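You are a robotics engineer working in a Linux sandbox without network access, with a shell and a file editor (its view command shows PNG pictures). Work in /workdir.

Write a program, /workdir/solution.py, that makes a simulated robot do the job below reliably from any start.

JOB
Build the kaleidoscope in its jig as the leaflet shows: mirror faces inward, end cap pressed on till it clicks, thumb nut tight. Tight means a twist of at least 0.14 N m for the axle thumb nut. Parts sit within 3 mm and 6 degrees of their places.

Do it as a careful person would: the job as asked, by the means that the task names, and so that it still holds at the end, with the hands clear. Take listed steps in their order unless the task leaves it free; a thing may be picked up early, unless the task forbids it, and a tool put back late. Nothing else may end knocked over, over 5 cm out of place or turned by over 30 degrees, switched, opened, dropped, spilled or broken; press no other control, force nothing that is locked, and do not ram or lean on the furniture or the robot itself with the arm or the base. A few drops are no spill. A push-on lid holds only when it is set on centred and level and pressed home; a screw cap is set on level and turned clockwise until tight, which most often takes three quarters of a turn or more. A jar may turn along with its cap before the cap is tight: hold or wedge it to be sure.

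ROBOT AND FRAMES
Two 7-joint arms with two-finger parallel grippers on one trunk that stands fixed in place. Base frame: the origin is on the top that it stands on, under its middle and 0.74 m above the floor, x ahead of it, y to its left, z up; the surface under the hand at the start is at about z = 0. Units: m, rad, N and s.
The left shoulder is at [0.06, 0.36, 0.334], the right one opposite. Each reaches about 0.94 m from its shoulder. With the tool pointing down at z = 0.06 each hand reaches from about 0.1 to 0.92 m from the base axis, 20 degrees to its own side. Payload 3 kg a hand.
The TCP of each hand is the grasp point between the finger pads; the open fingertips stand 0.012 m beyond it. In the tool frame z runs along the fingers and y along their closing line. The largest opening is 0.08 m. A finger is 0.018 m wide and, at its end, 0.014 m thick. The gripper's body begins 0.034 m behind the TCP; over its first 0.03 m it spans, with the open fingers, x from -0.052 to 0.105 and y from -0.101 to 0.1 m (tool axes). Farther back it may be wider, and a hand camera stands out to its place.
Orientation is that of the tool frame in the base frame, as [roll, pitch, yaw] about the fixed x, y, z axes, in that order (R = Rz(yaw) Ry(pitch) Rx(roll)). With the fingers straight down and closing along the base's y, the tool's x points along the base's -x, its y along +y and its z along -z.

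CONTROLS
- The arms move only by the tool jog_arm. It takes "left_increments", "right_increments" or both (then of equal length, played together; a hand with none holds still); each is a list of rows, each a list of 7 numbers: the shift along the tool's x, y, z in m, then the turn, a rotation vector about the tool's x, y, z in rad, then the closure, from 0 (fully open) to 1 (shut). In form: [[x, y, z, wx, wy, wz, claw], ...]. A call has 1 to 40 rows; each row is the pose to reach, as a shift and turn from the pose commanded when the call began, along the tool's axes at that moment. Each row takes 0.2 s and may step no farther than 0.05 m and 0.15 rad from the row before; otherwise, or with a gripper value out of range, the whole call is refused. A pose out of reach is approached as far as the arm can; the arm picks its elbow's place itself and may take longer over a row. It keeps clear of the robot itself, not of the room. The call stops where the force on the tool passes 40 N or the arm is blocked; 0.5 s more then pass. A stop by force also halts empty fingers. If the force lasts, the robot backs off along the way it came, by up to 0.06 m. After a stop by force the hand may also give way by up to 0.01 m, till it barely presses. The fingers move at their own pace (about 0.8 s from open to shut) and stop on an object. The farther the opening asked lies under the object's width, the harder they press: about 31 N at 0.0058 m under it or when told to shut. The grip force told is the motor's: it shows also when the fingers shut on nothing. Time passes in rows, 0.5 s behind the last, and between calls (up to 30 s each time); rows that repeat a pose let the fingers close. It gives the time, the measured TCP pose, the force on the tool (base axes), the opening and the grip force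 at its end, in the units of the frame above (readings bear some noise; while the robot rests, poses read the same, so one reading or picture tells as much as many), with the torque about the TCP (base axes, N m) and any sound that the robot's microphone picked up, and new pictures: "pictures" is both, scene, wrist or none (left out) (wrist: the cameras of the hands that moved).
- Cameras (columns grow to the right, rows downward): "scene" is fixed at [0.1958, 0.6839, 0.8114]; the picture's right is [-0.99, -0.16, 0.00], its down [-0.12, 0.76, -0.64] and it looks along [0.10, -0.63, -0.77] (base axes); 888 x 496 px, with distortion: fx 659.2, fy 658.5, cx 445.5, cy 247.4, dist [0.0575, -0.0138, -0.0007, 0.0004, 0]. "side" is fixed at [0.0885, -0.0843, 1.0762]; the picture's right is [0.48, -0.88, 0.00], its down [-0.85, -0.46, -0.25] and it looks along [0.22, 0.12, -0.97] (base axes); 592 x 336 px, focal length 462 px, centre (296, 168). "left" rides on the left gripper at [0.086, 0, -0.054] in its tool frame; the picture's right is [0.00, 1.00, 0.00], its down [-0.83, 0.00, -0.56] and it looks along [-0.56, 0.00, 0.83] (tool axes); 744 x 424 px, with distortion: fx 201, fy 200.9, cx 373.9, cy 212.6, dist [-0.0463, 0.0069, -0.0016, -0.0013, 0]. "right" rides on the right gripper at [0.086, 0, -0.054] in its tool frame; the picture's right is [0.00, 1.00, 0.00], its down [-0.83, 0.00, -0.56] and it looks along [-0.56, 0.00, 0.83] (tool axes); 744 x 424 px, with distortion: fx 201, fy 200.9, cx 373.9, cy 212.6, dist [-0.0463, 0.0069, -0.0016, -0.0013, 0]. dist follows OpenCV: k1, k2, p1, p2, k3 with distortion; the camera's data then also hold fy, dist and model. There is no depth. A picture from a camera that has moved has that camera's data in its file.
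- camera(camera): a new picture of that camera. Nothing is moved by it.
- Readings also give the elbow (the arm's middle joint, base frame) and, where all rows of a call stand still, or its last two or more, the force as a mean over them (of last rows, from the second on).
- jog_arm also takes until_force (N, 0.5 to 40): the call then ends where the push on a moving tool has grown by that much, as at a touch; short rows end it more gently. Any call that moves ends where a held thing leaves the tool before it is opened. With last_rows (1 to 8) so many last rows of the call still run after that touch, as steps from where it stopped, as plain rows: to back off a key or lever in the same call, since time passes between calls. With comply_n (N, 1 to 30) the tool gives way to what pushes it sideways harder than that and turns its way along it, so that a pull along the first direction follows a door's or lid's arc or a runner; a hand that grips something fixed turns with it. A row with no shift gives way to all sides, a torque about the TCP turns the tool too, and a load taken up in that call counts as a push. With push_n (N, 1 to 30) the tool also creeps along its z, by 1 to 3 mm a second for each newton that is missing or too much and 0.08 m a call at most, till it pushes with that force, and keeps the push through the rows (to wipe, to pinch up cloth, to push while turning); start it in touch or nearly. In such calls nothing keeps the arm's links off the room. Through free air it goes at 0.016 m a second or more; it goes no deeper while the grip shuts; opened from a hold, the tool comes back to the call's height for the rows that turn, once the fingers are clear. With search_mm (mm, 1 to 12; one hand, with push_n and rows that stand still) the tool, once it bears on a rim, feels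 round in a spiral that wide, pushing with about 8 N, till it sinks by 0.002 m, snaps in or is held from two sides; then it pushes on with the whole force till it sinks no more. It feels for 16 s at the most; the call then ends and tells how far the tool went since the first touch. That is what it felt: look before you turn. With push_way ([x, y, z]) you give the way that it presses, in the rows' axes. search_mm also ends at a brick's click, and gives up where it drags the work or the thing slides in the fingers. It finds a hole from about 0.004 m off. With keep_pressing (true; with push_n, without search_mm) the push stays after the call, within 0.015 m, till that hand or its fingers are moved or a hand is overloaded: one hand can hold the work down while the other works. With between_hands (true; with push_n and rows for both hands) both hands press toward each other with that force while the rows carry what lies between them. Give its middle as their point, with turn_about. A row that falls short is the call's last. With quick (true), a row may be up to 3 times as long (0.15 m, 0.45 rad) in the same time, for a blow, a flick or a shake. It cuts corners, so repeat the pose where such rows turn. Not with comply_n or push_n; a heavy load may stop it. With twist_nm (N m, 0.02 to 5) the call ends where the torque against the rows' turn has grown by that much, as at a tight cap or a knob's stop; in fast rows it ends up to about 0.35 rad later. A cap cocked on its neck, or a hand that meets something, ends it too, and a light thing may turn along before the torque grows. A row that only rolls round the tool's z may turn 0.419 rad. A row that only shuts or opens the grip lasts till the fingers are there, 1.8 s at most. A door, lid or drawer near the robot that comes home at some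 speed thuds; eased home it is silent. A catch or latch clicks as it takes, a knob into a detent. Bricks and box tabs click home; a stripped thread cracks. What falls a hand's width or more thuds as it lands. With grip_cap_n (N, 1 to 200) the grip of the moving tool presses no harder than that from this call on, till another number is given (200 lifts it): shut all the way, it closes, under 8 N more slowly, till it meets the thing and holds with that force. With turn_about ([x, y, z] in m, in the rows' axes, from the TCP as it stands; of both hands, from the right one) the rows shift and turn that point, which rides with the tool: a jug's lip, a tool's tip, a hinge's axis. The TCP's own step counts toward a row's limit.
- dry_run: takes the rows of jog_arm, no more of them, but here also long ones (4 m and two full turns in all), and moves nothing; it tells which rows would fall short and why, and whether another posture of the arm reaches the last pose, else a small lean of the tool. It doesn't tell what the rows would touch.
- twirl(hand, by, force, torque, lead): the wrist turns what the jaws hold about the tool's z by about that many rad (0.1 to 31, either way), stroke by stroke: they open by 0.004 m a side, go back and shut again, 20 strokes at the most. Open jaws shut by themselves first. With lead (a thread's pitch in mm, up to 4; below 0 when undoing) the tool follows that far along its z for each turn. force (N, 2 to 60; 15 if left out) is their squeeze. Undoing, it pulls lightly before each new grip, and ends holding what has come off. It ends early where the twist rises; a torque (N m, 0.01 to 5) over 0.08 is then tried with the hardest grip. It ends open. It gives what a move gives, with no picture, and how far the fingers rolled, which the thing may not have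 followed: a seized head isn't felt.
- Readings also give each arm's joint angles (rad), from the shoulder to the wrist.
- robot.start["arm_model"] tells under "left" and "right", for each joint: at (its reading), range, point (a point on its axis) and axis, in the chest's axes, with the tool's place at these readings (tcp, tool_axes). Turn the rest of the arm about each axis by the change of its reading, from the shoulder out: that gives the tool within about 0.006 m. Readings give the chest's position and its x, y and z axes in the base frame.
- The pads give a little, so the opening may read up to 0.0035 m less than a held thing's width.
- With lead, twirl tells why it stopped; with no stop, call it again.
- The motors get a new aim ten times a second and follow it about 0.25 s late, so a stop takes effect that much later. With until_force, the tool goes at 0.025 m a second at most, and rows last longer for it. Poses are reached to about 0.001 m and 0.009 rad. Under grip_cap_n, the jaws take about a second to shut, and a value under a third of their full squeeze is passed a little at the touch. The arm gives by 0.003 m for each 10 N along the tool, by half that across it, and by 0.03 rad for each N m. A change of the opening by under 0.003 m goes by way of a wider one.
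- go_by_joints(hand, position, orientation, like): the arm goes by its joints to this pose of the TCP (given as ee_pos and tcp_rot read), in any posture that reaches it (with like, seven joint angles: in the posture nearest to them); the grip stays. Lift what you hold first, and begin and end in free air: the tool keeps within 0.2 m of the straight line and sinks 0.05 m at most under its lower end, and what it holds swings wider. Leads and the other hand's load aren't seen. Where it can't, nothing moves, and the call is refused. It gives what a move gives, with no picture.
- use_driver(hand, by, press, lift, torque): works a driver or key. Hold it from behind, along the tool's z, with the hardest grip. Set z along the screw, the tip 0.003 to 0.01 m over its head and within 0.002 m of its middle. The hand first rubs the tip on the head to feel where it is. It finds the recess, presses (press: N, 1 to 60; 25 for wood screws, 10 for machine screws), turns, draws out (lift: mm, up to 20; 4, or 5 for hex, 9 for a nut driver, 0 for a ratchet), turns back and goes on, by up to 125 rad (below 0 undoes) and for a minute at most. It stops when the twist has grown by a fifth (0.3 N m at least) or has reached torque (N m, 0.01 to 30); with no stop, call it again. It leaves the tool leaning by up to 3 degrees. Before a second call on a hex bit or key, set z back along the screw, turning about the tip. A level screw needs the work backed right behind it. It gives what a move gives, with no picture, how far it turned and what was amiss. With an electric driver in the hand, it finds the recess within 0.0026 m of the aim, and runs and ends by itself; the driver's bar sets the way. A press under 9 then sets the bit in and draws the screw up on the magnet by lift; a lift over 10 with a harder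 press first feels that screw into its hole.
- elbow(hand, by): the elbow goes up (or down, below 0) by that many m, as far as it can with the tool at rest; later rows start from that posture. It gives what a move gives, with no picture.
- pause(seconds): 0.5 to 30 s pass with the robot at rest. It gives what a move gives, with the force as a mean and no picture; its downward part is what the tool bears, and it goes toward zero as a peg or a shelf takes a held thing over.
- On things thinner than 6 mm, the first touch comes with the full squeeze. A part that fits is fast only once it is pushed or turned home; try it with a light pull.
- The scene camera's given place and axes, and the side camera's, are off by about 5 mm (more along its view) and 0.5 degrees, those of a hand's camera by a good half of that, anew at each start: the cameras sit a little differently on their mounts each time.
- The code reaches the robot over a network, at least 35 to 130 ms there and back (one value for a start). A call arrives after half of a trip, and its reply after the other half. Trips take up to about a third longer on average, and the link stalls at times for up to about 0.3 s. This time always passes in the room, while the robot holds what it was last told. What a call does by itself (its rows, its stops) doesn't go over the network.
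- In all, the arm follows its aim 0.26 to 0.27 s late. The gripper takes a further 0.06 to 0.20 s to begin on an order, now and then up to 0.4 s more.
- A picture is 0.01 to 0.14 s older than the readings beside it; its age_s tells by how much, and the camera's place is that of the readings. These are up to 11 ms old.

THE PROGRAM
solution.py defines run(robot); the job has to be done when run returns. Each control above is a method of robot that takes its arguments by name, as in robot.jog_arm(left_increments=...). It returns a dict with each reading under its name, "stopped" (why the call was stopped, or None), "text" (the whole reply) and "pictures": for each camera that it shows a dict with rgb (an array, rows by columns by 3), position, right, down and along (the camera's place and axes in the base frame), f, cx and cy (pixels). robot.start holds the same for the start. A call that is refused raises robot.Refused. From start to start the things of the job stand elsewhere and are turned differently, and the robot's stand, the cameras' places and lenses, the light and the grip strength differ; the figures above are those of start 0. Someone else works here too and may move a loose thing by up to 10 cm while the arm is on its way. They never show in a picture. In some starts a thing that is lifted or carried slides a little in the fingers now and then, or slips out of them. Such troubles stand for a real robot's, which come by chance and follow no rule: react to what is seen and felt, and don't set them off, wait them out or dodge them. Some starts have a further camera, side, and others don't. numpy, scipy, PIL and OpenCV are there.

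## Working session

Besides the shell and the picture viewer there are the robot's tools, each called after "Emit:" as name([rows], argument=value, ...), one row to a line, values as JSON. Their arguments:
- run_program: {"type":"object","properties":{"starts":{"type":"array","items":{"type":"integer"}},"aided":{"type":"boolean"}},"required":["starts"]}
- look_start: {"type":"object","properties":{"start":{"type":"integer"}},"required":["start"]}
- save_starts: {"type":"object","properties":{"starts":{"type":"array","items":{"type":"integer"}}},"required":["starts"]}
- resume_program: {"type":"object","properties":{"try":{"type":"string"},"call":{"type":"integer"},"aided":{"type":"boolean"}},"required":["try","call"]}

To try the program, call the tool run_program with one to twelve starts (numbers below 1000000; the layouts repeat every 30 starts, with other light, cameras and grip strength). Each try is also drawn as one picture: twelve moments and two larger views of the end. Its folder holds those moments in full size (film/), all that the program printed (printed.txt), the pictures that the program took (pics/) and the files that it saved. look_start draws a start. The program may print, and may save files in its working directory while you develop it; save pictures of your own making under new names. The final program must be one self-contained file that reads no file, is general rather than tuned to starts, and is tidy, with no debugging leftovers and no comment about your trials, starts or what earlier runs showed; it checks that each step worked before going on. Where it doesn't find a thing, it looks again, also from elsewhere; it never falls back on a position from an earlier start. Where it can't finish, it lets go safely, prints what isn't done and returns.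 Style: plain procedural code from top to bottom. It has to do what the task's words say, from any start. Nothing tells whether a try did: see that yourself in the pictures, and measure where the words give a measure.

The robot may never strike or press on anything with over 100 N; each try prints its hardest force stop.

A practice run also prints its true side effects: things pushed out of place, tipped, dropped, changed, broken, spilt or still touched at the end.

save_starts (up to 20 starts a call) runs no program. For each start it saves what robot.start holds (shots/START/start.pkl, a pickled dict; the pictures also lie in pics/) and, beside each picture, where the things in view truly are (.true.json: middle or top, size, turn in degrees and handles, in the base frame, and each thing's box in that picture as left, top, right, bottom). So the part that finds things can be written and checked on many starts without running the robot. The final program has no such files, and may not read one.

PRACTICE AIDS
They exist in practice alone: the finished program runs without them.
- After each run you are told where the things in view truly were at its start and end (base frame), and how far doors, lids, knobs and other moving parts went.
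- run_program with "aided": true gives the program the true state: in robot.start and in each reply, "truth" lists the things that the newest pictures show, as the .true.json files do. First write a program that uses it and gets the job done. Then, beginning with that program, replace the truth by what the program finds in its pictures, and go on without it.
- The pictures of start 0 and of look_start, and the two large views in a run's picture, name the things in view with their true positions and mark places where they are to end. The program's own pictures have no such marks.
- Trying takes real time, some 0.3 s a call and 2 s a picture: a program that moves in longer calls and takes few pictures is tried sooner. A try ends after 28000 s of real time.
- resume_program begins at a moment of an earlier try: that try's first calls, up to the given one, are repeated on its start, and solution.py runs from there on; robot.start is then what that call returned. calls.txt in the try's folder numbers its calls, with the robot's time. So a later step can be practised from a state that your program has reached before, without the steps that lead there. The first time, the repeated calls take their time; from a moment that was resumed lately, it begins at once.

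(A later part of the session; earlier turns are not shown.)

```bash
cd /workdir && cat src/f_find.py src/g_look.py
```

```text
# ---------------------------------------------------------------- finding things

CELL = 0.0025


def from_above(view, xs, ys, lift):
    """A grid of points a little over the table or the board, and the colour that the view shows at each."""
    points = np.stack(np.broadcast_arrays(xs[:, None], ys, 0.0), -1)
    points[..., 2] = floor_at(points, 0) + lift
    pixels = project(view, points.reshape(-1, 3)).reshape(len(xs), len(ys), 2)
    return points, sample(view.image, pixels) * S.arm.balance


def find_board(view):
    """Lays the board's outline over the wood that a view shows. Tells whether it fits."""
    xs, ys = np.arange(0.05, 0.65, 0.005), np.arange(-0.7, 0.7, 0.005)
    points, colours = from_above(view, xs, ys, 0)
    red, green, blue = np.moveaxis(colours, -1, 0) + 1
    wooden = (red > 0.97 * green) & (red < 1.4 * green) & (red > 1.15 * blue)
    votes = in_sight(view, points.reshape(-1, 3)).reshape(wooden.shape) * np.where(wooden, 1.0, -1.0)
    size = (2 * BOARD_HALF / 0.005).astype(int)
    inner, outer = [cv2.boxFilter(votes, -1, (int(size[1] + more), int(size[0] + more)), normalize=False, borderType=cv2.BORDER_CONSTANT)
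                    for more in (0, 16)]
    row, column = np.unravel_index(np.argmax(2 * inner - outer), votes.shape)
    S.board.frame = pose((xs[row], ys[column], 0))
    fit([view], [S.board], [(10, 10, 0, 0, 0, 1)])
    mount = S.arm.mount
    share, count = fit([view], [S.board], [(2, 2, 0, 0, 0, 0.3)], (2, 2, 2, 0.2, 0.2, 0.2))
    S.arm.mount = mount
    return share > 0.6 and count > 150


def colours_at(view, points, own=None):
    """The balanced colours at those of the points that are in sight."""
    return (sample(view.image, project(view, points)[None])[0] * S.arm.balance)[in_sight(view, points, own)]


def balance_colours(views):
    points = apply(S.board.frame, [(x, y, BOARD_TOP + 0.001) for x in np.arange(-0.14, 0.15, 0.02) for y in np.arange(-0.34, 0.35, 0.02)])
    wood = np.median(np.concatenate([colours_at(view, points) for view in views]), axis=0)
    S.arm.balance = S.arm.balance * WOOD / wood * wood.mean()


def round_scores(part, colours):
    """How well a part's colour and size fit at each cell of a map, and how far it stands out there."""
    vivid = np.ptp(colours, axis=-1) * (-0.5 if part.tint is DARK else 0.7)
    tint = ((colours @ part.tint + vivid) / (colours.mean(-1) + 25)).astype(np.float32)
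    inside, nearby = [cv2.GaussianBlur(tint, (0, 0), share * part.radius / CELL) for share in (0.45, 0.3)]
    steps = np.round(ring(1.5 * part.radius + 0.005, 12) / CELL).astype(int)
    contrast = inside - np.sort([np.roll(nearby, step, (0, 1)) for step in steps], axis=0)[-4]
    return contrast + inside, contrast, np.zeros(contrast.shape)


def strip_scores(colours):
    """The same for a lying mirror, which is bluer than the wood on both its sides, with its best heading at each cell."""
    tint = np.clip(colours @ GREY / (colours.mean(-1) + 25), 0, 0.3).astype(np.float32)
    cells = np.stack(np.mgrid[-32:33, -32:33], -1) * CELL
    headings, contrasts = np.arange(0, 180, 10), []
    for heading in headings:
        along, across = np.moveaxis(cells @ rot('z', heading)[:2, :2], -1, 0)
        zones = [(np.abs(along) < 0.061) & (np.abs(across - middle) < half) for middle, half in ((0, 0.015), (0.025, 0.006), (-0.025, 0.006))]
        zones.append((np.abs(np.abs(along) - 0.071) < 0.006) & (np.abs(across) < 0.015))
        inside, left, right, ends = [cv2.filter2D(tint, -1, zone / zone.sum()) for zone in zones]
        contrasts.append(inside - 0.7 * np.maximum(left, right) - 0.3 * ends)
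    return np.max(contrasts, 0), np.max(contrasts, 0), headings[np.argmax(contrasts, 0)]


def blobs(name, view):
    """Places in a view that have about a thing's colour and size, each as a score and a pose."""
    middle = S.board.frame[:3, 3]
    points, colours = from_above(view, middle[0] + np.arange(-0.32, 0.42, CELL), middle[1] + np.arange(-0.6, 0.6, CELL), 0.007)
    score, contrast, heading = round_scores(PARTS[name], colours) if name in PARTS else strip_scores(colours)
    peaks = (contrast > 0.08) & (contrast >= cv2.dilate(contrast, np.ones((7, 7))))
    points, score, heading = points[peaks], score[peaks], heading[peaks]
    eye = eye_of(view)
    ways = unit(points - eye)
    off_robot = (np.linalg.norm(np.cross(ways[:, None], S.body[:, :3] - eye), axis=-1) > 0.85 * S.body[:, 3]).all(1)
    keep = off_robot & (room_gap(points) > 0) & (ways[:, 2] < -0.4) & in_sight(view, points)
    return [(score[i], pose(points[i], rot('z', heading[i]))) for i in np.flatnonzero(keep)]


def resting_poses(name, place, tilt):
    """The ways that a part may lie round a place with that tilt."""
    beyond = (np.abs((inverse(S.board.frame) @ place)[:2, 3]) - BOARD_HALF).max()
    overhang = tilt == PROPPED and beyond > -PARTS[name].radius
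    floors = [floor for floor, possible in ((BOARD_TOP, beyond < 0.008), (0, beyond > PARTS[name].radius - 0.012 or overhang)) if possible]
    upright = tilt % 180 == 0
    headings = [0] if upright else range(0, 180 if name == 'spacer' else 360, 60 if tilt == PROPPED else 45)
    twists = (0, 40, 80) if name == 'cap' and (upright or tilt == PROPPED) else [0]
    doubt = (1, 1, 0.7, 2, 2, 3 * (name == 'cap')) if tilt == PROPPED else (1, 1, 0, 0, 0, 3 * (name == 'cap' or not upright))
    turns = [rot('z', heading) @ rot('y', tilt) @ rot('z', twist) for heading, twist in product(headings, twists)]
    return [thing(name, laid(thing(name, pose(turn=turn)), (*place[:2, 3], floor)), doubt) for turn, floor in product(turns, floors)]


def fallen_mirrors(place, propped):
    """The ways that a mirror may lie along a place's x axis, flat or propped up."""
    ground = np.r_[place[:2, 3], floor_at(place[:3, 3], 0)]
    props = [(0, 0.024), (0, 0.008), (10, 0), (-10, 0), (20, 0), (-20, 0)] if propped else [(0, 0)]
    return [thing('fallen mirror', laid(thing('mirror', pose(turn=place[:3, :3] @ rot('y', slope - 90))), ground + height * UP),
                  (1.3, 1.3, 1.2 * propped, 1.2 * propped, 1.2 * propped, 1)) for slope, height in props]


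def shows_back(mirror, views):
    """Whether the side of a mirror that the views show is its dark green back."""
    colours = [colours_at(view, apply(mirror.frame, MIRROR_FACE * (np.sign(apply(inverse(mirror.frame), eye_of(view))[0]), 1, 1)), mirror)
               for view in views]
    red, green, blue = np.concatenate(colours).T
    return np.sum((green > 1.07 * red) & (green > 0.95 * blue)) > 0.6 * len(red)


def match(item, views, size):
    """Fits a lying thing that may be so many mm off. Gives how well it fits, from 0 to 1; the usual way of lying counts for more."""
    share, count = fit(views, [item], [size * item.doubt])
    unusual = item.doubt[2] > 0 if item.kind == 'fallen mirror' else tilt_of(item.frame) > 2
    return share * count / (count + 2) - 0.05 * unusual


def overlaps(item):
    """Whether a part would stand right in another one."""
    return item.kind in PARTS and any(np.linalg.norm(middle_of(item) - middle_of(other)) < 0.8 * max(radius_of(name), radius_of(item.kind))
                                      for name, other in S.things.items() if name in PARTS)


def best_pose(name, places, views, size):
    """How well a thing fits at the best of the places, and the thing as it lies there. Rare ways of lying are tried last."""
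    best = (0, None, None)
    for tilt in PARTS[name].tilts if name in PARTS else (0, PROPPED):
        for place in places:
            if best[0] < 0.88:
                items = resting_poses(name, place, tilt) if name in PARTS else fallen_mirrors(place, tilt > 0)
                best = max([best] + [(match(item, views, size) - 0.25 * overlaps(item), item, place) for item in items], key=lambda found: found[0])
        places = [best[2]] if best[0] > 0.75 else places[:3]
    return best[:2]


def turn_to_marker(wheel, views, nearly=False):
    """Turns a wheel's frame so that its one yellow or blue pane lies at 120 degrees; if it nearly does, by the spokes alone."""
    spots = np.concatenate([np.c_[ring(radius, 120), np.full(120, 0.004)] for radius in (0.02, 0.025, 0.03)])
    turns = np.exp(1j * np.arctan2(spots[:, 1], spots[:, 0]))
    marker = spokes = 0
    for view in views:
        points = apply(wheel.frame, spots)
        red, green, blue = (sample(view.image, project(view, points)[None])[0] * S.arm.balance).T + 5
        weight = in_sight(view, points, wheel) / np.linalg.norm(eye_of(view) - wheel.frame[:3, 3]) ** 2
        odd = (green - blue > 0.65 * (red - blue)) & (blue < 0.6 * red) if wheel.kind == 'red wheel' else blue > 1.35 * np.maximum(red, green)
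        pale = np.minimum.reduce([red, green, blue]) / np.maximum.reduce([red, green, blue])
        marker, spokes = marker + (weight * odd) @ turns, spokes - (weight * (pale - pale.mean())) @ turns ** 6
    angle = np.radians(120) if nearly else np.angle(marker)
    angle += np.angle(spokes * np.exp(-6j * angle)) / 6
    wheel.frame = wheel.frame @ pose(turn=rot('z', np.degrees(angle) - 120))


def orient(item, views):
    """Settles what an outline does not tell: how a wheel is turned, and which side of a fallen mirror is up."""
    if 'wheel' in item.kind:
        turn_to_marker(item, views)
    elif item.kind == 'fallen mirror' and shows_back(item, views) != (item.frame[2, 0] > 0):
        item.frame = item.frame @ pose(turn=rot('z', 180))


def find(name, views):
    """Looks for a loose thing all over the views. Tells whether it was found."""
    S.things.pop(name, None)
    places = []
    for _, place in sorted([blob for view in views for blob in blobs(name, view)], key=lambda blob: -blob[0]):
        if len(places) < 8 and all(np.linalg.norm((place - other)[:3, 3]) > min(radius_of(name), 0.04) for other in places):
            places.append(place)
    quality, item = best_pose(name, places, views, 4)
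    S.dbg2 = quality, len(places)
    if quality < 0.68:
        return False
    S.things[name] = item
    orient(item, views)
    return True


# ---------------------------------------------------------------- looking round

# Places for the right camera in the board's frame, each with the hand's yaws to choose from and its lean. The left one mirrors them.
LOOKOUTS = (((0, -0.22, 0.34), (60, 90, 30, 0), 34), ((0.003, 0.003, 0.31), (90, 60, 120), 34),
            ((0.06, -0.16, 0.36), (180, 160, 140), 20), ((0.02, 0.15, 0.37), (200, 180, 160), 30), ((0.086, 0, 0.32), (180, 160), 0),
            ((-0.12, -0.1, 0.3), (30, 0, 60), 34), ((0.1, -0.3, 0.3), (0, 30, 60), 34), ((-0.08, 0.2, 0.33), (60, 30, 90), 34),
            ((0.13, 0.1, 0.33), (120, 90, 60), 34), ((-0.08, -0.32, 0.28), (0, -30, 30), 45))


def look_from(eye, yaws, lean):
    """A list with the view from a place, empty if the arm cannot get there."""
    turns = [rot('z', S.arm.sense * yaw) @ rot('y', lean) @ DOWN for yaw in yaws]
    tools = np.array([pose(eye - turn @ CAMERA, turn) for turn in turns])
    try:
        go_to_best(tools, tools, np.where(hand_gap(tools, S.width) > 0.012, 0.3 * np.arange(len(tools)), np.inf), 2.0)
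    except NoWay:
        return []
    return [shoot()]


def look_from_lookout(eye, yaws, lean):
    return look_from(apply(S.board.frame, np.multiply(eye, (1, S.arm.sense, 1))), yaws, lean)


def in_holder(name):
    place = np.multiply(HOLDERS[MIRRORS.index(name)], MM)
    return thing('mirror', S.board.frame @ pose((*place, 0.1382)), (1, 1, 0.1, 0.3, 0.5, 0.7))


def stands_in_holder(name):
    return name in MIRRORS and tilt_of(S.things[name].frame) < 30


def lay_out_board():
    """Puts the jig, the barrel and the mirrors where the board holds them."""
    S.things.update({name: in_holder(name) for name in MIRRORS}, jig=thing('jig', S.board.frame), barrel=thing('barrel', S.board.frame))


def tour(slack):
    """Sets the camera's colours and mount right by the board and the barrel, which may be off by slack. Returns the views."""
    views = [view for lookout in LOOKOUTS[:5] for view in look_from_lookout(*lookout)]
    if len(views) < 3:
        raise Setback('the camera cannot be brought round the board')
    balance_colours(views)
    if slack:
        fit(views, [S.board], [(8, 8, 0, 0, 0, 0.5)])
    fit(views, [S.board], [np.multiply(slack, (1.5, 1.5, 0, 0, 0, 0.2))], (2.5, 2.5, 4, 0.3, 0.3, 0.3))
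    if slack:
        lay_out_board()
    fixtures = [S.board, S.things['jig'], S.things['barrel']]
    if fit(views, fixtures, [np.multiply(slack, (1, 1, 0, 0, 0, 0.2))] * 3, (1, 1, 1, 0.1, 0.1, 0.1))[0] < 0.7:
        raise Setback('the board and the barrel do not look as they should')
    S.arm.calibrated = True
    return views


def survey(_):
    """Finds the board and the parts with the right hand's camera."""
    use_hand('right')
    for eye in ((0.35, -0.05, 0.47), (0.33, -0.17, 0.52), (0.33, 0.08, 0.52)):
        views = look_from(np.array(eye), (0, 30), 34)
        if views and find_board(views[0]):
            break
    else:
        raise Setback('the board is not to be seen')
    lay_out_board()
    views += tour(1)
    for name in PARTS:
        find(name, views)


def take_over(hand):
    """Goes on with that hand, whose camera is first set right if it has not been used yet."""
    use_hand(hand)
    if not S.arm.calibrated:
        review(tour(0))


def locate(name, lookouts=LOOKOUTS):
    """Looks for a loose part from one place after another. Tells whether it was found."""
    views = []
    for lookout in lookouts:
        views = views[-2:] + look_from_lookout(*lookout)
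        review(views, name)
        if name in S.things:
            return True
    return False


def review(views, wanted=None):
    """Checks the loose parts against fresh views, and looks in them for those that are not where they were.

    Only the wanted part is given up for lost where it is neither seen in its place nor found elsewhere.
    """
    for name in [wanted] * (wanted in MIRRORS) + list(PARTS):
        if name in S.seated or name == S.held_name:
            continue
        item = S.things.get(name)
        if item:
            frame = item.frame
            share, count = fit(views, [item], [1.5 * item.doubt])
            item.frame = frame
            if share > 0.55 or count < 12:
                continue
        if not find(name, views) and item and name != wanted:
            S.things[name] = item


def look_closely(name, first):
    """Makes sure of a lying thing's place from just above it."""
    view, item = shoot(), S.things[name]
    before = middle_of(item)
    quality = match(item, [view], 2)
    if stands_in_holder(name):
        if quality < 0.5 or not shows_back(item, [view]):
            del S.things[name]
            raise Setback('no dark mirror back is to be seen in the holder')
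        return
    if first:
        del S.things[name]
        other_quality, other = best_pose(name, [pose(middle_of(item), rot('z', heading_of(item.frame)))], [view], 2)
        S.things[name] = other if other_quality > max(quality + 0.04, 0.6) else item
        orient(S.things[name], [view])
    if first or quality < 0.55:
        review([view], name)
    if S.things.get(name) is not item or quality < 0.55 or np.linalg.norm(middle_of(item) - before) > 0.006:
        raise Setback(f'the {name} does not lie as it did')


def look_at_load():
    """Measures how the held thing sits in the fingers: about as before, or else slid. Tells whether it was seen."""
    view, item = shoot(), S.held
    before, tool_axes, found = item.frame, np.abs(S.grip[:3, :3]), []
    angular = np.array([1, 1, S.held_name in ('cap', *MIRRORS)])
    near = np.r_[1, 1, 0.4 * angular[2], (0.4, 1.5, 0.7) @ tool_axes * angular * angular[2]]
    far = np.r_[(3, 1, 3) @ tool_axes, (2, 5, 4) @ tool_axes * angular]
    for spread, handicap in ((near, 0), (0.6 * far, 0.04), (1.4 * far, 0.05)):
        item.frame = before
        found.append((fit([view], [item], [spread])[0] - handicap, item.frame))
        if found[-1][0] > 0.96:
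            break
    share, item.frame = max(found, key=lambda found: found[0])
    if share < 0.5:
        item.frame = before
        return False
    if 'wheel' in item.kind:
        turn_to_marker(item, [view], nearly=True)
    S.grip = inverse(S.tool) @ item.frame
    return True
```

```bash
cd /workdir && cat src/h_hand.py src/i_job.py; cat dev_tail.py
```

```text
# ---------------------------------------------------------------- picking up and putting down

WALLS = dict(zip(MIRRORS, (0, -120, -240)))
# The heights of the parts' feet in their seats; the nut's is where its thread begins to bite.
SEAT_HEIGHTS = {'cap': 0.122, 'red wheel': 0.151, 'spacer': 0.165, 'green wheel': 0.175, 'nut': 0.1945}
NUT_HOME = 0.1895
# Yaws of the right hand that the wrist reaches comfortably over the barrel.
EASY_YAWS = (-75, 205)
# A grip of this cost or more only serves to set a part down somewhere better.
DETOUR = 2.0
LEANS = (0, 10, 20, 30, 38, 45, -10, -20, -25)


def seats_of(name):
    """The frames that a thing may have in its seat, in the barrel's frame."""
    if name in MIRRORS:
        return pose(turn=rot('z', WALLS[name])) @ pose((0.0113, 0, 0.137)) @ np.array([np.eye(4), OTHER_END])
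    place = SEAT_HEIGHTS[name] * UP + (name != 'cap') * AXLE
    return np.array([pose(place, rot('z', yaw)) for yaw in range(0, 360, {'cap': 120, 'spacer': 20, 'nut': 20}.get(name, 360))])


def seat_costs(name, grips):
    """How awkward each grip is at each of the thing's seats; infinite where it will not do."""
    costs = []
    for seat in seats_of(name):
        tools = S.things['barrel'].frame @ seat @ grips
        yaws = (S.arm.sense * np.degrees(np.arctan2(-tools[:, 0, 1], tools[:, 1, 1])) + 115) % 360 - 115
        lean = 180 - tilt_of(tools)
        if name in MIRRORS:
            costs.append(np.where((lean < 60) & (tools[:, 2, 3] > 0.105), np.maximum(lean - 45, 0) / 10, np.inf))
            continue
        good = (EASY_YAWS[0] < yaws) & (yaws < EASY_YAWS[1]) & (lean < (28 if name == 'cap' else 9))
        if name == 'cap':
            good[good] = hand_gap(tools[good], 0.036, (name, *MIRRORS), load=False) > 0.003
        costs.append(np.where(good, lean / 60 + np.abs(yaws - 70) / 500, np.inf))
    return np.array(costs)


def grip(height, yaw, lean):
    """The tool's pose round an upright part, with the fingertips' lowest corner at that height."""
    sine = np.sin(np.radians(lean))
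    return pose(turn=rot('z', yaw)) @ pose((-0.007 * sine, 0, height + 0.009 * abs(sine)), rot('y', lean) @ DOWN) @ pose((0, 0, -0.012))


def part_grips(item):
    """Grips in a lying part's frame, and the width that each spans. A toppled part is taken wherever it is widest."""
    part, tilt = PARTS[item.kind], tilt_of(item.frame)
    if tilt < 30 or (item.kind == 'cap' and tilt < 150):
        leans = LEANS if tilt < 30 else (50, 60, 75, 90, -70, -90)
        grips = np.array([grip(part.grip_at, yaw, lean) for lean, yaw in product(leans, range(0, 360, 10))])
        return grips, np.full(len(grips), part.width)
    middle, skin = middle_of(item), apply(item.frame, skin_of(item))
    height = max(middle[2] - 0.0055, skin[:, 2].min() + 0.0015)
    works = pose((*middle[:2], height), rot('z', heading_of(item.frame))) @ [grip(0, yaw, lean) for lean, yaw in product(LEANS, range(0, 360, 10))]
    return inverse(item.frame) @ works, 2 * np.abs((skin - middle) @ works[:, :3, 1].T).max(0)


def mirror_grips(item):
    """Grips across a lying mirror's width, in its frame: aslant at an end, so that it can be hung straight down, or else nearer its middle."""
    side, grips = np.sign(item.frame[2, 0]), []
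    for end, inset, lean in product((np.eye(4), OTHER_END), (0.015, 0.025, 0.04, 0.06), (45, 38, 25, 10, 0, -15)):
        underside = end @ pose((-0.001 * side, 0, -inset), rot('z', 90 + 90 * side) @ rot('y', -90))
        place = (item.frame @ underside)[:3, 3]
        grips.append(underside @ grip(max(floor_at(place, 0.01) + 0.001 - place[2], -0.004), 0, lean))
    return np.array(grips), np.full(len(grips), 0.032)


def clearance(name, works, widths, openings):
    """How far the hand stays from all else as it comes down open to each pose, and as it closes there."""
    gaps, sizes = np.full(len(works), np.inf), np.ceil(np.array([openings] * 4 + [widths]) / 0.002) * 0.002
    for lift, size in zip((0, 0.02, 0.04, 0.06, 0), sizes):
        for opening in np.unique(size):
            left = (gaps > 0.003) & (size == opening)
            gaps[left] = np.minimum(gaps[left], hand_gap(shifted(works[left], lift * UP), opening, (name,)))
    return gaps


def unrest(name, turns):
    """By how many degrees a thing that is turned so differs from how it should lie: upright, or a mirror flat."""
    if name in MIRRORS:
        return np.degrees(np.arccos(np.minimum(np.abs(turns[..., 2, 0]), 1)))
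    return np.minimum(tilt_of(turns), 180 - tilt_of(turns) if name == 'spacer' else 180)


def grips_for(name):
    """The tool's possible poses in a thing's frame, their costs and the openings for them."""
    item = S.things[name]
    if stands_in_holder(name):
        leans = (30, 25) if WALLS[name] == 0 else (-20, -15)
        return np.array([pose((0, 0, 0.001), rot('z', 180) @ rot('y', lean) @ DOWN) for lean in leans]), np.array([0, 0.5]), [0.044] * 2
    grips, widths = mirror_grips(item) if name in MIRRORS else part_grips(item)
    openings = np.minimum(widths + 0.012, 0.08)
    gaps = clearance(name, item.frame @ grips, widths, openings)
    if radius_of(name) < 0.02 and (gaps > 0.003).sum() < 6:
        # In a tight spot the hand comes down wide open and off centre, and one finger sweeps the part out as they close.
        grips = np.concatenate([grips @ pose((0, offset, 0)) for offset in (0, 0.021, -0.021)])
        widths, openings = np.tile(widths, 3), np.r_[openings, openings + 0.042, openings + 0.042]
        gaps = clearance(name, item.frame @ grips, widths, openings)
    rest = np.min([unrest(name, rot('y', lean) @ DOWN @ inverse(grips)[:, :3, :3]) for lean in range(-25, 46, 5)], axis=0)
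    detour = DETOUR + (180 - tilt_of(item.frame @ grips)) / 30 + rest / 10
    costs = np.minimum(seat_costs(name, grips).min(0), detour) + 20 * (openings - widths - 0.012) + 100 * np.maximum(0.0075 - gaps, 0)
    return grips, np.where(gaps > 0.003, costs, np.inf), openings


def effort(name):
    """What it costs the arm at work to take a lying thing and bring it to its seat."""
    grips, costs, _ = grips_for(name)
    works = S.things[name].frame @ grips
    options = options_for(works, shifted(works, 0.06 * UP), costs, np.inf)
    if not options:
        return np.inf
    cost, index, _ = options[0]
    works = S.things['barrel'].frame @ seats_of(name) @ grips[index]
    there = options_for(works, shifted(works, 0.12 * UP), seat_costs(name, grips[index:index + 1])[:, 0], 3.0)
    return cost + (there[0][0] if there else DETOUR)


def best_hand(name):
    """The hand that deals with a lying thing most easily, and what that costs."""
    hand, q = S.arm.hand, S.q
    costs = {hand: effort(name) + S.failures[name, hand]}
    if costs[hand] > 1.5:
        other = OTHER[hand]
        switch_arm(other)
        S.q = PARKED
        costs[other] = effort(name) + S.failures[name, other] + 0.5
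        switch_arm(hand)
        S.q = q
    return min(costs.items(), key=lambda pair: pair[1])


def pick(name):
    """Takes a thing up with the best hand and the best grip that it allows."""
    if name not in S.things and not locate(name):
        if name in MIRRORS:
            S.things[name] = in_holder(name)
        raise Setback(f'the {name} is not to be found')
    take_over(best_hand(name)[0])
    item, thin = S.things[name], name in MIRRORS and not stands_in_holder(name)
    grips, costs, openings = grips_for(name)
    set_opening(openings[np.argmin(costs)])
    planned, works = item.frame, item.frame @ grips
    index = go_to_best(works, shifted(works, 0.06 * UP), costs)
    if abs(openings[index] - S.width) > 0.002:
        set_opening(openings[index])
    for first, height in ((True, 0.028), (False, 0.003 * thin)):
        look_closely(name, first)
        if np.linalg.norm(rotvec(planned[:3, :3].T @ item.frame[:3, :3])) > 0.2:
            raise Setback(f'the {name} is turned otherwise than it seemed')
        if jog(shifted(item.frame @ grips[index], height * UP), step=0.005, force=4):
            raise Setback(f'the fingers touched something on the way to the {name}')
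    if thin:
        jog(shifted(S.aim, -0.006 * UP), step=0.001, force=2)
    set_opening(0)
    if not 0.008 < S.width < openings[index] - 0.006:
        set_opening(openings[index])
        raise Setback(f'the fingers did not close on the {name}')
    take_hold(name)
    if jog(shifted(S.aim, 0.06 * UP), step=0.005, force=10):
        raise Setback(f'the {name} caught on something')
    if thin:
        look_at_load()


def take_hold(name):
    """Notes that the fingers have a thing midway between them. The frame of one with two like ends is turned to suit the hand."""
    S.held, S.held_name = S.things.pop(name), name
    S.grip = shifted(inverse(S.tool) @ S.held.frame, apply(inverse(S.tool), middle_of(S.held)) * (0, -1, 0))
    if (name in MIRRORS or name == 'spacer') and S.grip[2, 2] > 0:
        S.grip = S.grip @ pose(2 * apply(inverse(S.held.frame), middle_of(S.held)), rot('x', 180))
    S.held.frame = S.tool @ S.grip


def lower(height, force=3, step=0.003):
    """Lowers the held thing till its frame is at that height or it touches. Tells whether it touched."""
    return jog(shifted(S.aim, (height - (S.aim @ S.grip)[2, 3]) * UP), step, force)


def feel_down(width):
    """Feels round, pressing straight down, until the held part sinks."""
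    stand(3, push_n=4, search_mm=width, push_way=(-S.tool[2, :3]).tolist())


def let_go(frame, opening):
    """Opens the fingers; the thing is then taken to have that frame."""
    S.held.frame = frame
    S.things[S.held_name], S.held, S.held_name = S.held, None, None
    set_opening(opening)


def free_spots(name):
    """The best few places on the board to set a part down at."""
    spots = apply(S.board.frame, [(x, y, BOARD_TOP) for x in np.arange(-0.1, 0.11, 0.02) for y in np.arange(-0.3, 0.31, 0.02)])
    others = np.concatenate([apply(item.frame, skin_of(item)) for item in S.things.values()])
    room = np.linalg.norm(spots[:, None, :2] - others[:, :2], axis=-1).min(1) - radius_of(name)
    from_axle, from_base = [np.linalg.norm((spots - place)[:, :2], axis=1) for place in (apply(S.things['barrel'].frame, AXLE), S.arm.point[0])]
    cost = 30 * np.maximum(0.055 - room, 0) + 20 * np.maximum(0.17 - from_axle, 0) + 10 * np.maximum(np.abs(from_base - 0.5) - 0.15, 0)
    cost += np.linalg.norm(apply(inverse(S.board.frame), spots)[:, :2] - (0.04, -0.19), axis=1)
    best = []
    for index in np.argsort(cost):
        if len(best) < 3 and room[index] > 0.012 and all(np.linalg.norm(spots[index] - other) > 0.05 for other in best):
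            best.append(spots[index])
    return best


def put_down():
    """Sets the held thing down in the open, as nearly as the grip allows in the way that it should lie, and looks how it does."""
    item, name = S.held, S.held_name
    look_at_load()
    leans = np.arange(-40, 47)
    turns = rot('y', leans[:, None]) @ DOWN @ S.grip[:3, :3]
    angles = unrest(name, turns)
    frames, costs = [], []
    for (rank, spot), choice, yaw in product(enumerate(free_spots(name)), range(angles.argmin() % 5, len(leans), 5), range(0, 360, 30)):
        frames.append(laid(thing(item.kind, pose(turn=rot('z', yaw) @ turns[choice])), spot))
        costs.append(np.sqrt(angles[choice]) / 1.5 + rank / 2 + np.abs((yaw_of(frames[-1]) - yaw_of(item.frame) + 180) % 360 - 180) / 900)
    works, opening = np.array(frames) @ inverse(S.grip), min(S.width + 0.014, 0.08)
    costs = np.where(hand_gap(shifted(works, 0.002 * UP), opening, load=False) > 0.003, costs, np.inf)
    index = go_to_best(works, shifted(works, 0.05 * UP), costs)
    review([shoot()])
    if hand_gap(shifted(works[index:index + 1], 0.006 * UP), opening)[0] < 0.002:
        raise Setback('something lies where the part was to go')
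    lower(frames[index][2, 3] - 0.006, force=2, step=0.003)
    let_go(item.frame, opening)
    rise(0.05)
    find(name, [shoot()])


def grip_suits(name):
    return S.held_name == name and np.isfinite(seat_costs(name, inverse(S.grip)[None])).any()


def fetch(name):
    """Ends holding a thing by a grip that suits its seat; one that lies badly is first set down somewhere better."""
    for _ in range(4):
        if not S.held:
            pick(name)
        if grip_suits(name):
            return
        put_down()
    raise Setback(f'no good grip on the {name} was found')


# ---------------------------------------------------------------- the steps of the job

def carry_to_seat(name, lift):
    """Takes the held thing to a place so far above its seat. Returns the seat's frame."""
    seats = S.things['barrel'].frame @ seats_of(name)
    works = seats @ inverse(S.grip)
    return seats[go_to_best(works, shifted(works, lift * UP), seat_costs(name, inverse(S.grip)[None])[:, 0])]


def line_up(seat, lift, tip=(0, 0, 0)):
    """Looks at the held thing and sets it so far over the seat; tip is the point of it that must be the most exact."""
    if not look_at_load():
        raise Setback('the held part is not seen where it should be')
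    if not grip_suits(S.held_name):
        raise Setback('the part has turned in the fingers')
    wanted = shifted(seat, lift * UP)
    goal = wanted @ inverse(S.grip)
    if np.linalg.norm(rotvec(goal[:3, :3].T @ S.tool[:3, :3])) > 0.05 or np.linalg.norm((goal - S.tool)[:2, 3]) > 0.003:
        settle(shifted(goal, max((S.held.frame - wanted)[2, 3], 0) * UP))
    if jog(goal, step=0.005, force=3):
        # It has met the work too soon, so it hangs lower in the fingers than it seemed to.
        S.grip = inverse(S.tool) @ shifted(S.held.frame, max((wanted - S.held.frame)[2, 3] - 0.005, -0.01) * UP)
        raise Setback('the part touched something on the way to its seat')
    for share in (0, 0.7, 0.7):
        miss = (apply(wanted, tip) - apply(S.held.frame, tip)) * (1, 1, 0)
        if np.linalg.norm(miss) < 0.0004:
            break
        goal = shifted(goal, share * miss)
        settle(goal)


def seen_in_seat(name):
    """Whether a picture shows a thing that was just let go in its seat."""
    item, frame = S.things[name], S.things[name].frame
    share, count = fit([shoot()], [item], [(2, 2, 0.3, 0, 0, 3) if name in MIRRORS else (0.5, 0.5, 1.5, 0, 0, 0)])
    off, item.frame = np.linalg.norm((item.frame - frame)[:3, 3]), frame
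    return share > 0.4 and count > 8 and off < 0.003


def leave_seated(name, seat, opening):
    """Lets a part go in its seat and checks that it has stayed there."""
    let_go(seat, opening)
    S.seated.append(name)
    rise(0.045)
    if not seen_in_seat(name) and name in PARTS:
        S.seated.remove(name)
        item = S.things['unseen'] = S.things.pop(name)
        found = locate(name, LOOKOUTS[:4])
        del S.things['unseen']
        if found:
            raise Setback(f'the {name} has not stayed in its seat')
        S.things[name] = item
        S.seated.append(name)


def insert_mirror(name):
    """Slides a mirror down its groove, its dark back against the wall. A miss is felt and tells which way to shift."""
    fetch(name)
    seat = carry_to_seat(name, 0.125)
    outward = 0.0
    for sideways in (0, 0, 0, 0.0012, -0.0012, 0):
        line_up(seat @ pose((outward, sideways, 0)), 0.111, MIRROR_FOOT)
        lower(0.226, force=2.5, step=0.002)
        bottom = apply(S.held.frame, MIRROR_FOOT)[2]
        if bottom > 0.115:
            outward = np.clip(outward + (-0.0009 if bottom > 0.1205 else 0.0009), -0.0018, 0.0018)
        elif look_at_load() and apply(inverse(seat) @ S.held.frame, MIRROR_FOOT)[0] > -0.0022:
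            break
        jog(shifted(S.aim, (0.134 - bottom) * UP), step=0.005)
    else:
        raise Setback('the mirror does not find its groove')
    lower(seat[2, 3] - 0.003, force=5, step=0.004)
    if S.held.frame[2, 3] > seat[2, 3] + 0.02:
        raise Setback('the mirror sticks in its groove')
    jog(shifted(S.aim, 0.0015 * UP))
    leave_seated(name, seat, 0.042)


def press_cap(name):
    """Sets the cap over the mirrors' ends and presses it down till it clicks."""
    fetch(name)
    seat = carry_to_seat(name, 0.09)
    line_up(seat, 0.04)
    line_up(seat, 0.02)
    lower(seat[2, 3] - 0.002, force=3, step=0.002)
    if S.held.frame[2, 3] > seat[2, 3] + 0.009:
        feel_down(3)
    for force in (14, 20, 26):
        lower(seat[2, 3] - 0.008, force=force, step=0.002)
        if S.reply.get('heard') or S.held.frame[2, 3] > seat[2, 3] + 0.009:
            break
    if S.held.frame[2, 3] > seat[2, 3] + 0.002:
        raise Setback('the cap does not go home')
    leave_seated(name, seat, 0.036)


def slide_on_axle(name):
    """Takes a part down the axle till it rests on what is below it. Returns its seat."""
    fetch(name)
    seat = carry_to_seat(name, AXLE_TIP + 0.025 - SEAT_HEIGHTS[name])
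    for _ in range(3):
        line_up(seat, AXLE_TIP + 0.007 - seat[2, 3])
        lower(seat[2, 3] - 0.004, force=2.5)
        early = S.held.frame[2, 3] - AXLE_TIP
        if early > 0.001:
            # It has met the axle's tip too soon, so it hangs lower in the fingers than it seemed to.
            S.grip = inverse(S.tool) @ shifted(S.held.frame, -early * UP)
        elif S.held.frame[2, 3] > seat[2, 3] + 0.003:
            feel_down(4)
            lower(seat[2, 3] - 0.004, force=2.5)
        if S.held.frame[2, 3] < min(seat[2, 3] + 0.008, AXLE_TIP - 0.003):
            return seat
        jog(shifted(S.aim, (AXLE_TIP + 0.012 - S.held.frame[2, 3]) * UP), step=0.005)
    raise Setback(f'the {name} does not go down the axle')


def stack(name):
    leave_seated(name, slide_on_axle(name), PARTS[name].width + 0.012)


def clear_round_barrel(_):
    """Moves parts out into the open that no hand could take once the wheels stand out over them."""
    wheels = {f'{name} to come': thing(name, S.things['barrel'].frame @ seats_of(name)[0]) for name in ('red wheel', 'green wheel')}
    for name in ('spacer', 'green wheel', 'nut'):
        if S.held:
            put_down()
        if name not in S.things and not locate(name):
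            raise Setback(f'the {name} is not to be found')
        things = S.things
        if np.linalg.norm((things[name].frame[:3, 3] - apply(things['barrel'].frame, AXLE))[:2]) < 0.14:
            S.things = {**things, **wheels}
            cost = best_hand(name)[1]
            S.things = things
            if cost > 3:
                pick(name)
                put_down()


def twist_held():
    """Grips the nut hard and turns it on by small steps. Returns the highest twist that it bore, in N m."""
    set_opening(0)
    twists = [0.0]
    while len(twists) < (8 if max(twists) > 0.06 else 4) and max(twists) < 0.22:
        jog(S.aim @ pose(turn=rot('z', 1.5)), force=15)
        twist = reading('moment')[2]
        stand(2)
        twists.append((twist + reading('moment')[2]) / 2)
    set_opening(0.038)
    return max(twists)


def centre_on_nut():
    yaw = np.degrees(np.arctan2(-S.tool[0, 1], S.tool[1, 1]))
    goal = pose(apply(S.things['barrel'].frame, AXLE + (NUT_HOME + 0.016) * UP), rot('z', yaw) @ DOWN)
    if np.linalg.norm((goal - S.tool)[:3, 3]) > 0.004 and jog(goal, step=0.004, force=5):
        raise Setback('the fingers touched something beside the nut')
    settle(goal)


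def screw_nut(name):
    """Sets the nut on the axle and spins it down till it is tight."""
    if name not in S.seated:
        let_go(slide_on_axle(name), 0.038)
        S.seated.append(name)
    else:
        set_opening(0.038)
        works = np.array([S.things[name].frame @ grip(0, yaw, 0) for yaw in range(0, 360, 30)])
        go_to_best(works, shifted(works, 0.05 * UP), np.zeros(len(works)))
    for _ in range(6):
        centre_on_nut()
        reply = note(S.robot.twirl(hand=S.arm.hand, by=16, force=15, torque=0.2, lead=0.8))
        S.closure = float(1 - S.width / 0.08)
        centre_on_nut()
        if twist_held() > (0.15 if reply['stopped'] else 0.19):
            break
    else:
        raise Setback('the nut does not come tight')
    S.things[name].frame = S.things['barrel'].frame @ pose(AXLE + NUT_HOME * UP)
    rise(0.045)
    if not seen_in_seat(name):
        print('The nut is tight, but it is not seen all the way down.')


STEPS = [('survey', survey), *[(name, insert_mirror) for name in MIRRORS], ('cap', press_cap), ('room for the wheels', clear_round_barrel),
         ('red wheel', stack), ('spacer', stack), ('green wheel', stack), ('nut', screw_nut)]


def get_clear():
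    """Lifts the hand out from among the things."""
    stand(3)
    if S.closure == 1 and not S.held:
        set_opening(0.04)
    if hand_gap(S.tool[None], S.width)[0] < 0.012:
        rise(0.02)


def succeeds(name, action, *arguments):
    """Does something that may go wrong. Tells whether it worked."""
    try:
        action(*arguments)
        return True
    except (Setback, S.robot.Refused) as setback:
        print(f'{name}: {setback}')
        S.failures[name, S.arm.hand] += 1.5 if isinstance(setback, NoWay) else 0.2
        return False


def attempt(name, step):
    """Tries a step until it has worked; now and then the part is set down and taken anew. Tells whether it has."""
    for tries in range(1, 10):
        if succeeds(name, step, name) or (name in S.seated and name != 'nut'):
            return True
        succeeds(name, get_clear) or succeeds(name, get_clear)
        if S.held and tries % 2 == 0 and not succeeds(name, put_down):
            succeeds(name, get_clear)
    return False


def begin(robot):
    vars(S).clear()
    vars(S).update(robot=robot, arms={hand: read_arm(robot.start, hand) for hand in OTHER}, board=thing('board', pose((0.38, -0.15, 0))),
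                   things={}, seated=[], failures=Counter(), held=None, held_name=None, closure=0.0)
    switch_arm('left')
    note(robot.start)


def run(robot):
    begin(robot)
    left = [name for name, _ in STEPS]
    for name, step in STEPS:
        if not attempt(name, step):
            break
        left.remove(name)
    for _ in range(3):
        if S.held and not succeeds('setting down', put_down):
            succeeds('setting down', get_clear)
    succeeds('parking', get_clear)
    succeeds('parking', park)
    print('Not done: ' + ', '.join(left) if left else 'The kaleidoscope is built.')


# ================================================================ development hooks
import json, os, pickle, time
np.set_printoptions(precision=2, suppress=True, linewidth=220)
_log = [None]; _n = [0, 0, 0]; _t0 = time.time()
def LOG(*a):
    if _log[0] is None: _log[0] = open('log.txt', 'w')
    print(*a, file=_log[0], flush=True)
def vec(f): return np.r_[f[:3, 3] * 1000, np.degrees(rotvec(f[:3, :3]))]
def state():
    st = {k: v for k, v in vars(S).items() if k not in ('robot', 'dbg', 'dbg2')}
    st['reply'] = {k: v for k, v in S.reply.items() if k not in ('pictures', 'text', 'arm_model')}
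    return st
class Proxy:
    def __init__(self, robot): self.r = robot; self.start = robot.start; self.Refused = robot.Refused
    def __getattr__(self, name):
        def call(**k):
            h = S.arm.hand
            try: r = getattr(self.r, name)(**k)
            except self.Refused as e:
                LOG('  - REFUSED', name, h, np.array(k.get('position', 0)) * 1000, np.array(k.get('like', 0)), 'from', S.q, str(e)[:100]); raise
            _n[0] += 1
            if name == 'camera':
                _n[1] += 1; pic = dict(r['pictures'][k['camera']]); pic['state'] = state(); pic['truth'] = r.get('truth')
                pic['rgb'] = cv2.imencode('.png', pic['rgb'])[1]
                pickle.dump(pic, open('p%03d.pkl' % _n[1], 'wb')); LOG('  %d PIC %d' % (_n[0], _n[1]), 'drift', _n[2])
                for t in r.get('truth') or []:
                    w = S.held.kind.split()[0] if S.held else '-'
                    if w in t['name'] and t['centre'][2] > .085: LOG('      truth', t['name'], t['centre'], t['yaw'], t['tilt'], t['foot_top_z'])
            elif name == 'pause' and k['seconds'] == 0.5: _n[2] = (np.array(r[h + '_ee_pos']) - S.tool[:3, 3]) * 1000
            else:
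                opt = {a: b for a, b in k.items() if 'incr' not in a and a not in ('position', 'orientation', 'like', 'hand', 'push_way')}
                extra = {a: b for a, b in r.items() if b and not a.startswith(('left_', 'right_', 'chest', 'right joints', 'left joints', 'stopped in')) and a not in ('text', 'truth', 'pictures', 't', 'stopped')}
                LOG('  %d %s%s t%.0f/%.0f' % (_n[0], name[:3], h[0].upper(), r['t'], time.time() - _t0), (np.array(r[h + '_ee_pos']) * 1000).round(1), np.array(r[h + '_joint angles']), 'w%.1f' % (r[h + '_grip_width'] * 1000),
                    'F', r[h + '_ft_force'], r[h + '_moment'][2], opt or '', extra or '', ('STOP ' + r['stopped'].replace('the force on the tool changed by as much as was asked', 'touch')[:130].split(';')[0]) if r['stopped'] else '')
            return r
        return call
_fit = fit
def fit(views, items, spreads, *a):
    before = items[0].frame; r = _fit(views, items, spreads, *a)
    if not S.__dict__.get('quiet'): LOG('    fit', items[0].kind, '%.2f %d' % r, 'moved', vec(inverse(before) @ items[0].frame), 'at', vec(items[0].frame)[:3], 'mount %s' % vec(S.arm.mount) if a else '')
    return r
def _quiet(f):
    def g(*a, **k):
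        q = S.__dict__.get('quiet'); S.quiet = True
        try: r = f(*a, **k)
        finally: S.quiet = q
        if f.__name__ == 'find': LOG('    find', a[0], r, '%.2f %d' % S.dbg2, (vec(S.things[a[0]].frame)[:3], round(float(tilt_of(S.things[a[0]].frame)))) if r else '')
        if f.__name__ == 'best_pose' and not q: LOG('    best_pose %.2f tilt %.0f' % (r[0], tilt_of(r[1].frame)))
        if f.__name__ == 'effort': LOG('    effort', a[0], S.arm.hand, '%.2f' % r)
        return r
    return g
find, best_pose, review, effort = _quiet(find), _quiet(best_pose), _quiet(review), _quiet(effort)
def _logged(f):
    def g(*a, **k):
        LOG('>', f.__name__, *[x if isinstance(x, str) else round(x, 3) for x in a if isinstance(x, (str, float))]); return f(*a, **k)
    return g
pick, put_down, line_up, locate, get_clear, carry_to_seat, seen_in_seat, park = map(_logged, (pick, put_down, line_up, locate, get_clear, carry_to_seat, seen_in_seat, park))
_print = print
def print(*a, **k):
    if 'file' not in k: LOG('PRINT', *a); a = [str(x)[:70] for x in a]
    _print(*a, **k)
_attempt = attempt
def attempt(name, step):
    LOG('=== STEP', name, 'after call', _n[0]); pickle.dump((state(), _n[0]), open('state_%s.pkl' % name.replace(' ', '_'), 'wb'))
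    return _attempt(name, step)
_run = run
def run(robot):
    global STEPS, begin
    cfg = json.load(open('/workdir/dev.json'))
    if cfg.get('exp'): exec(open('/workdir/' + cfg['exp']).read(), globals())
    names = [n for n, _ in STEPS]
    if cfg.get('state'):
        st, _n[0] = pickle.load(open('/workdir/runs/%s/state_%s.pkl' % (cfg['state'], cfg['step'].replace(' ', '_')), 'rb'))
        for it in [*st['things'].values(), st['board']]: it.solids = SHAPES[it.kind]
        STEPS = STEPS[names.index(cfg['step']):]
        def begin(robot): vars(S).update(st); S.robot = robot
    STEPS = [s for s in STEPS if s[0] not in cfg.get('skip', [])]
    if cfg.get('until'): STEPS = STEPS[:[n for n, _ in STEPS].index(cfg['until']) + 1]
    _run(Proxy(robot))
    LOG('END real', round(time.time() - _t0), 'cpu', round(time.process_time()))
```

```bash
cd /workdir && cat b4.py b5.py st.py lz.sh lg.sh; ls runs | tail -40; cat fake.py
```

```text
from st import *
import lib,glob,sys,time
from lay import layout
for r in sys.argv[1:]:
    s=int(r.split('start')[1]); B,parts=layout(s)
    V=[load_pic(r,n)[0] for n in range(6,0,-1)][::-1]
    S.arm.mount=np.eye(4); S.arm.balance=np.ones(3); S.things={}; S.held=None
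    find_board(V[0]); lay_out_board(); it=iter(V[1:]); lib.look_from_lookout=lambda *a:[next(it)]; tour(1); out=r
    for name in PARTS:
        t=time.time(); ok=find(name,V)
        out+=' | %s %.2f'%(name[:3],S.dbg2[0])
        if ok and name in parts: out+=' e%.1f t%.0f/%.0f'%(1000*np.linalg.norm(middle_of(S.things[name])-middle_of(thing(name,parts[name]))),tilt_of(S.things[name].frame),tilt_of(parts[name]))
        out+=' %.0fs'%(time.time()-t)
    print(out,flush=True)
from st import *
import lib,glob,sys,time
from lay import layout
for r in sys.argv[1:]:
    s=int(r.split('start')[1]); B,parts=layout(s)
    V=[load_pic(r,n)[0] for n in range(6,0,-1)][::-1]
    S.arm.mount=np.eye(4); S.arm.balance=np.ones(3); S.things={}; S.held=None
    find_board(V[0]); lay_out_board(); it=iter(V[1:]); lib.look_from_lookout=lambda *a:[next(it)]; tour(1); out=r
    for name in PARTS:
        places=[]
        for sc,place in sorted([b for v in V for b in blobs(name,v)],key=lambda b:-b[0]):
            if len(places)<4 and all(np.linalg.norm((place-o)[:3,3])>min(radius_of(name),.04) for _,o in places): places.append((sc,place))
        def who(p):
            d={n:np.linalg.norm(f[:2,3]-p[:2,3]) for n,f in parts.items()}; n=min(d,key=d.get); return n[:3] if d[n]<.03 else '?'
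        out+=' | '+name[:3].upper()+' '+' '.join('%s%.2f'%(who(p),sc) for sc,p in places)
        if name in parts: S.things[name]=thing(name,parts[name])
    print(out,flush=True)
import pickle, numpy as np, cv2, importlib, sys
from lib import *
import lib
np.set_printoptions(precision=2, suppress=True, linewidth=220)
_start=[]
def use(st):
    vars(S).clear(); vars(S).update(st)
    if 'arms' not in st:
        start=pickle.load(open('/workdir/shots/0/start.pkl','rb')) if not _start else _start[0]
        _start[:]=[start]
        S.arms={h:read_arm(start,h) for h in OTHER}; switch_arm('right'); S.arm.mount=st['mount']; S.arm.balance=st['balance']
        S.failures=Counter(); S.held_name=S.held and S.held.kind
    for it in [*S.things.values(), S.board] + ([S.held] if S.held else []): it.solids = SHAPES[it.kind]
def load_pic(run, n):
    p = pickle.load(open('runs/%s/p%03d.pkl' % (run, n), 'rb')); use(p['state']); p['rgb'] = cv2.imdecode(p['rgb'], 1)
    return view_of(p), p
def load_step(run, step):
    use(pickle.load(open('runs/%s/state_%s.pkl' % (run, step.replace(' ', '_')), 'rb'))[0])
def vec(f): return np.r_[f[:3, 3] * 1000, np.degrees(rotvec(f[:3, :3]))]
def overlay(view, items, scale=3, box=None):
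    im = cv2.resize(np.clip(view.image, 0, 255).astype(np.uint8)[..., ::-1].copy(), None, fx=scale, fy=scale, interpolation=cv2.INTER_CUBIC)
    allp = []
    for it in items:
        p = edges_of(it, view)[0]
        if len(p):
            px = project(view, apply(it.frame, p)); allp.append(px)
            for x, y in px: cv2.circle(im, (int((x + .5) * scale), int((y + .5) * scale)), 1, (255, 0, 255), -1)
    if box is None and allp:
        a = np.concatenate(allp); lo = np.maximum(a.min(0) - 25, 0); hi = a.max(0) + 25; box = (*lo, *hi)
    if box is not None:
        x0, y0, x1, y1 = [int(b * scale) for b in box]; im = im[y0:y1, x0:x1]
    return im
def montage(ims, path='v/a.png', h=420, width=1400):
    ims = [cv2.resize(i, (max(1, int(i.shape[1] * h / i.shape[0])), h), interpolation=cv2.INTER_AREA) for i in ims]
    rows, row = [], []
    for i in ims:
        i = i[:, :width]
        if sum(r.shape[1] for r in row) + i.shape[1] > width: rows.append(row); row = []
        row.append(i)
    rows.append(row)
    out = [np.pad(np.hstack(r), ((0, 0), (0, width - sum(i.shape[1] for i in r)), (0, 0))) for r in rows]
    cv2.imwrite(path, np.vstack(out))
#!/bin/bash
# log of one step, squeezed: lz.sh RUN STEP [lines]
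awk -v s="=== STEP $2" 'index($0,"=== STEP")==1{on=(index($0,s)==1)} on' runs/$1/log.txt | grep -v "^      truth kal\|PIC" | sed -e 's/  */ /g; s/ F \[[^]]*\] [-0-9.]*//; s/ t[0-9]*\/[0-9]*//; s/go_by_joints //; s/ it found no way there; nothing moved//; s/\] from \[.*\]$/]/' -e "s/{'until_force': \([0-9.]*\)}/u\1/; s/stopped in row [0-9]* ([a-z]* hand)//" | cut -c1-${4:-150} | head -${3:-60}
#!/bin/bash
# compact log: drops plain moves and truth lines
grep -v "^  [0-9]* go_[RL] .*[0-9]   $" runs/$1/log.txt | grep -v "^      truth kal" | sed -e 's/\[ *[-0-9. ]*\] w/w/' -e "s/{'until_force': \([0-9.]*\)}/u\1/" -e 's/  */ /g' | cut -c1-${2:-170}
029_start5
029_start6
029_start9
030_start0
031_start0
032_start1
032_start10
032_start11
032_start12
032_start13
032_start2
032_start3
032_start4
032_start5
032_start6
032_start7
032_start9
033_start3
034_start15
034_start3
035_start15
036_start0
036_start1
036_start10
036_start13
036_start2
036_start4
036_start7
036_start8
037_start11
037_start12
037_start15
037_start18
037_start20
037_start3
037_start5
037_start6
037_start9
038_start3
039_start3
"""Kinematic stand-in for the robot, with vision stubbed by the truth: tests the planning alone."""
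import pickle,time,sys
import lib, lay
from lib import *
np.set_printoptions(precision=2, suppress=True, linewidth=220)
class Refused(Exception): pass
class Fake:
    Refused=Refused
    def __init__(s,n):
        s.start=pickle.load(open('shots/%d/start.pkl'%n,'rb')); s.r={k:v for k,v in s.start.items() if k.startswith(('left_','right_'))}; s.n=0; s.t=0; s.mingap=9; s.ref=0
    def out(s,h,q,stopped=None):
        T=chain(q[None])[0][0]; s.n+=1
        s.r.update({h+'_ee_pos':T[:3,3],h+'_tcp_rot':Rotation.from_matrix(T[:3,:3]).as_euler('xyz'),h+'_joint angles':q})
        return dict(s.r,stopped=stopped)
    def go_by_joints(s,hand,position,orientation,like):
        q=follow(np.array(like)[None],pose(position,Rotation.from_euler('xyz',orientation).as_matrix()),8)[0]
        g=min(arm_gap(q)[0],min(block_gap(chain(q)[0],b,S.body[:12])[0] for b in hand_blocks(.03))-.012)
        if g<.003: s.ref+=1; raise Refused('no way')
        s.t+=1+np.abs(q[0]-S.q).max()*1.5
        return s.out(hand,q[0])
    def jog_arm(s,**k):
        h=S.arm.hand; rows=np.array(k[h+'_increments']); q=S.q[None]; s.t+=1+.2*len(rows)
        for r in rows:
            if np.abs(r[:6]).max(): q=follow(q,S.aim@pose(r[:3],spin(r[3:6])),4)[0]
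        w=.08*(1-rows[-1,6]); s.r[h+'_grip_width']=max(w,.014 if w==0 else 0)
        return s.out(h,q[0])
    def pause(s,seconds): return s.out(S.arm.hand,S.q)
def install(n):
    B,parts=lay.layout(n)
    def find_board(v): S.board.frame=pose(B); return True
    def find(name,views):
        if name in last: 
            it=last.pop(name); t=unrest(name,it.frame[:3,:3])
            if name in MIRRORS: f=pose(turn=rot('z',heading_of(it.frame))@rot('y',90*np.sign(-it.frame[2,0])))
            else: f=pose(turn=rot('z',yaw_of(it.frame))) if t<37 else pose(turn=rot('z',heading_of(it.frame))@rot('y',90))
            S.things[name]=thing(it.kind,laid(thing(it.kind,f),(*middle_of(it)[:2],BOARD_TOP)))
        else: S.things[name]=thing(name,parts.get(name,pose(B+(.08,-.15,.012))))
        return True
    last={}; lg=lib.let_go
    def let_go(f,o): last[S.held_name]=S.held; lg(f,o)
    def mark(name):
        f=getattr(lib,name)
        def g(*a): trail.append(name[:3]+':'+S.arm.hand[0]) if name!='park' or 1 else 0; return f(*a)
        setattr(lib,name,g)
    for m in ('take_hold','put_down','park'): mark(m)
    vars(lib).update(find_board=find_board,find=find,let_go=let_go,shoot=lambda:None,fit=lambda *a:(1,100),balance_colours=lambda v:0,review=lambda *a:0,look_closely=lambda *a:0,look_at_load=lambda:True,
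        seen_in_seat=lambda n:True,STEPS=[(a,b if a!='nut' else stack) for a,b in STEPS])
trail=[]
if __name__=='__main__':
    n=int(sys.argv[1]); install(n); r=Fake(n); t=time.time(); msgs=[]
    lib.print=lambda m:msgs.append(m[:60])
    at=lib.attempt
    def attempt(name,step): trail.append('|'+name[:3]); return at(name,step)
    lib.attempt=attempt
    lib.run(r); print(n,'calls',r.n,'t%.0f'%r.t,'cpu%.0f'%(time.time()-t),'ref',r.ref,' '.join(trail).replace('tak:','').replace('par:','P').replace('put:','DOWN'),msgs,flush=True)
```

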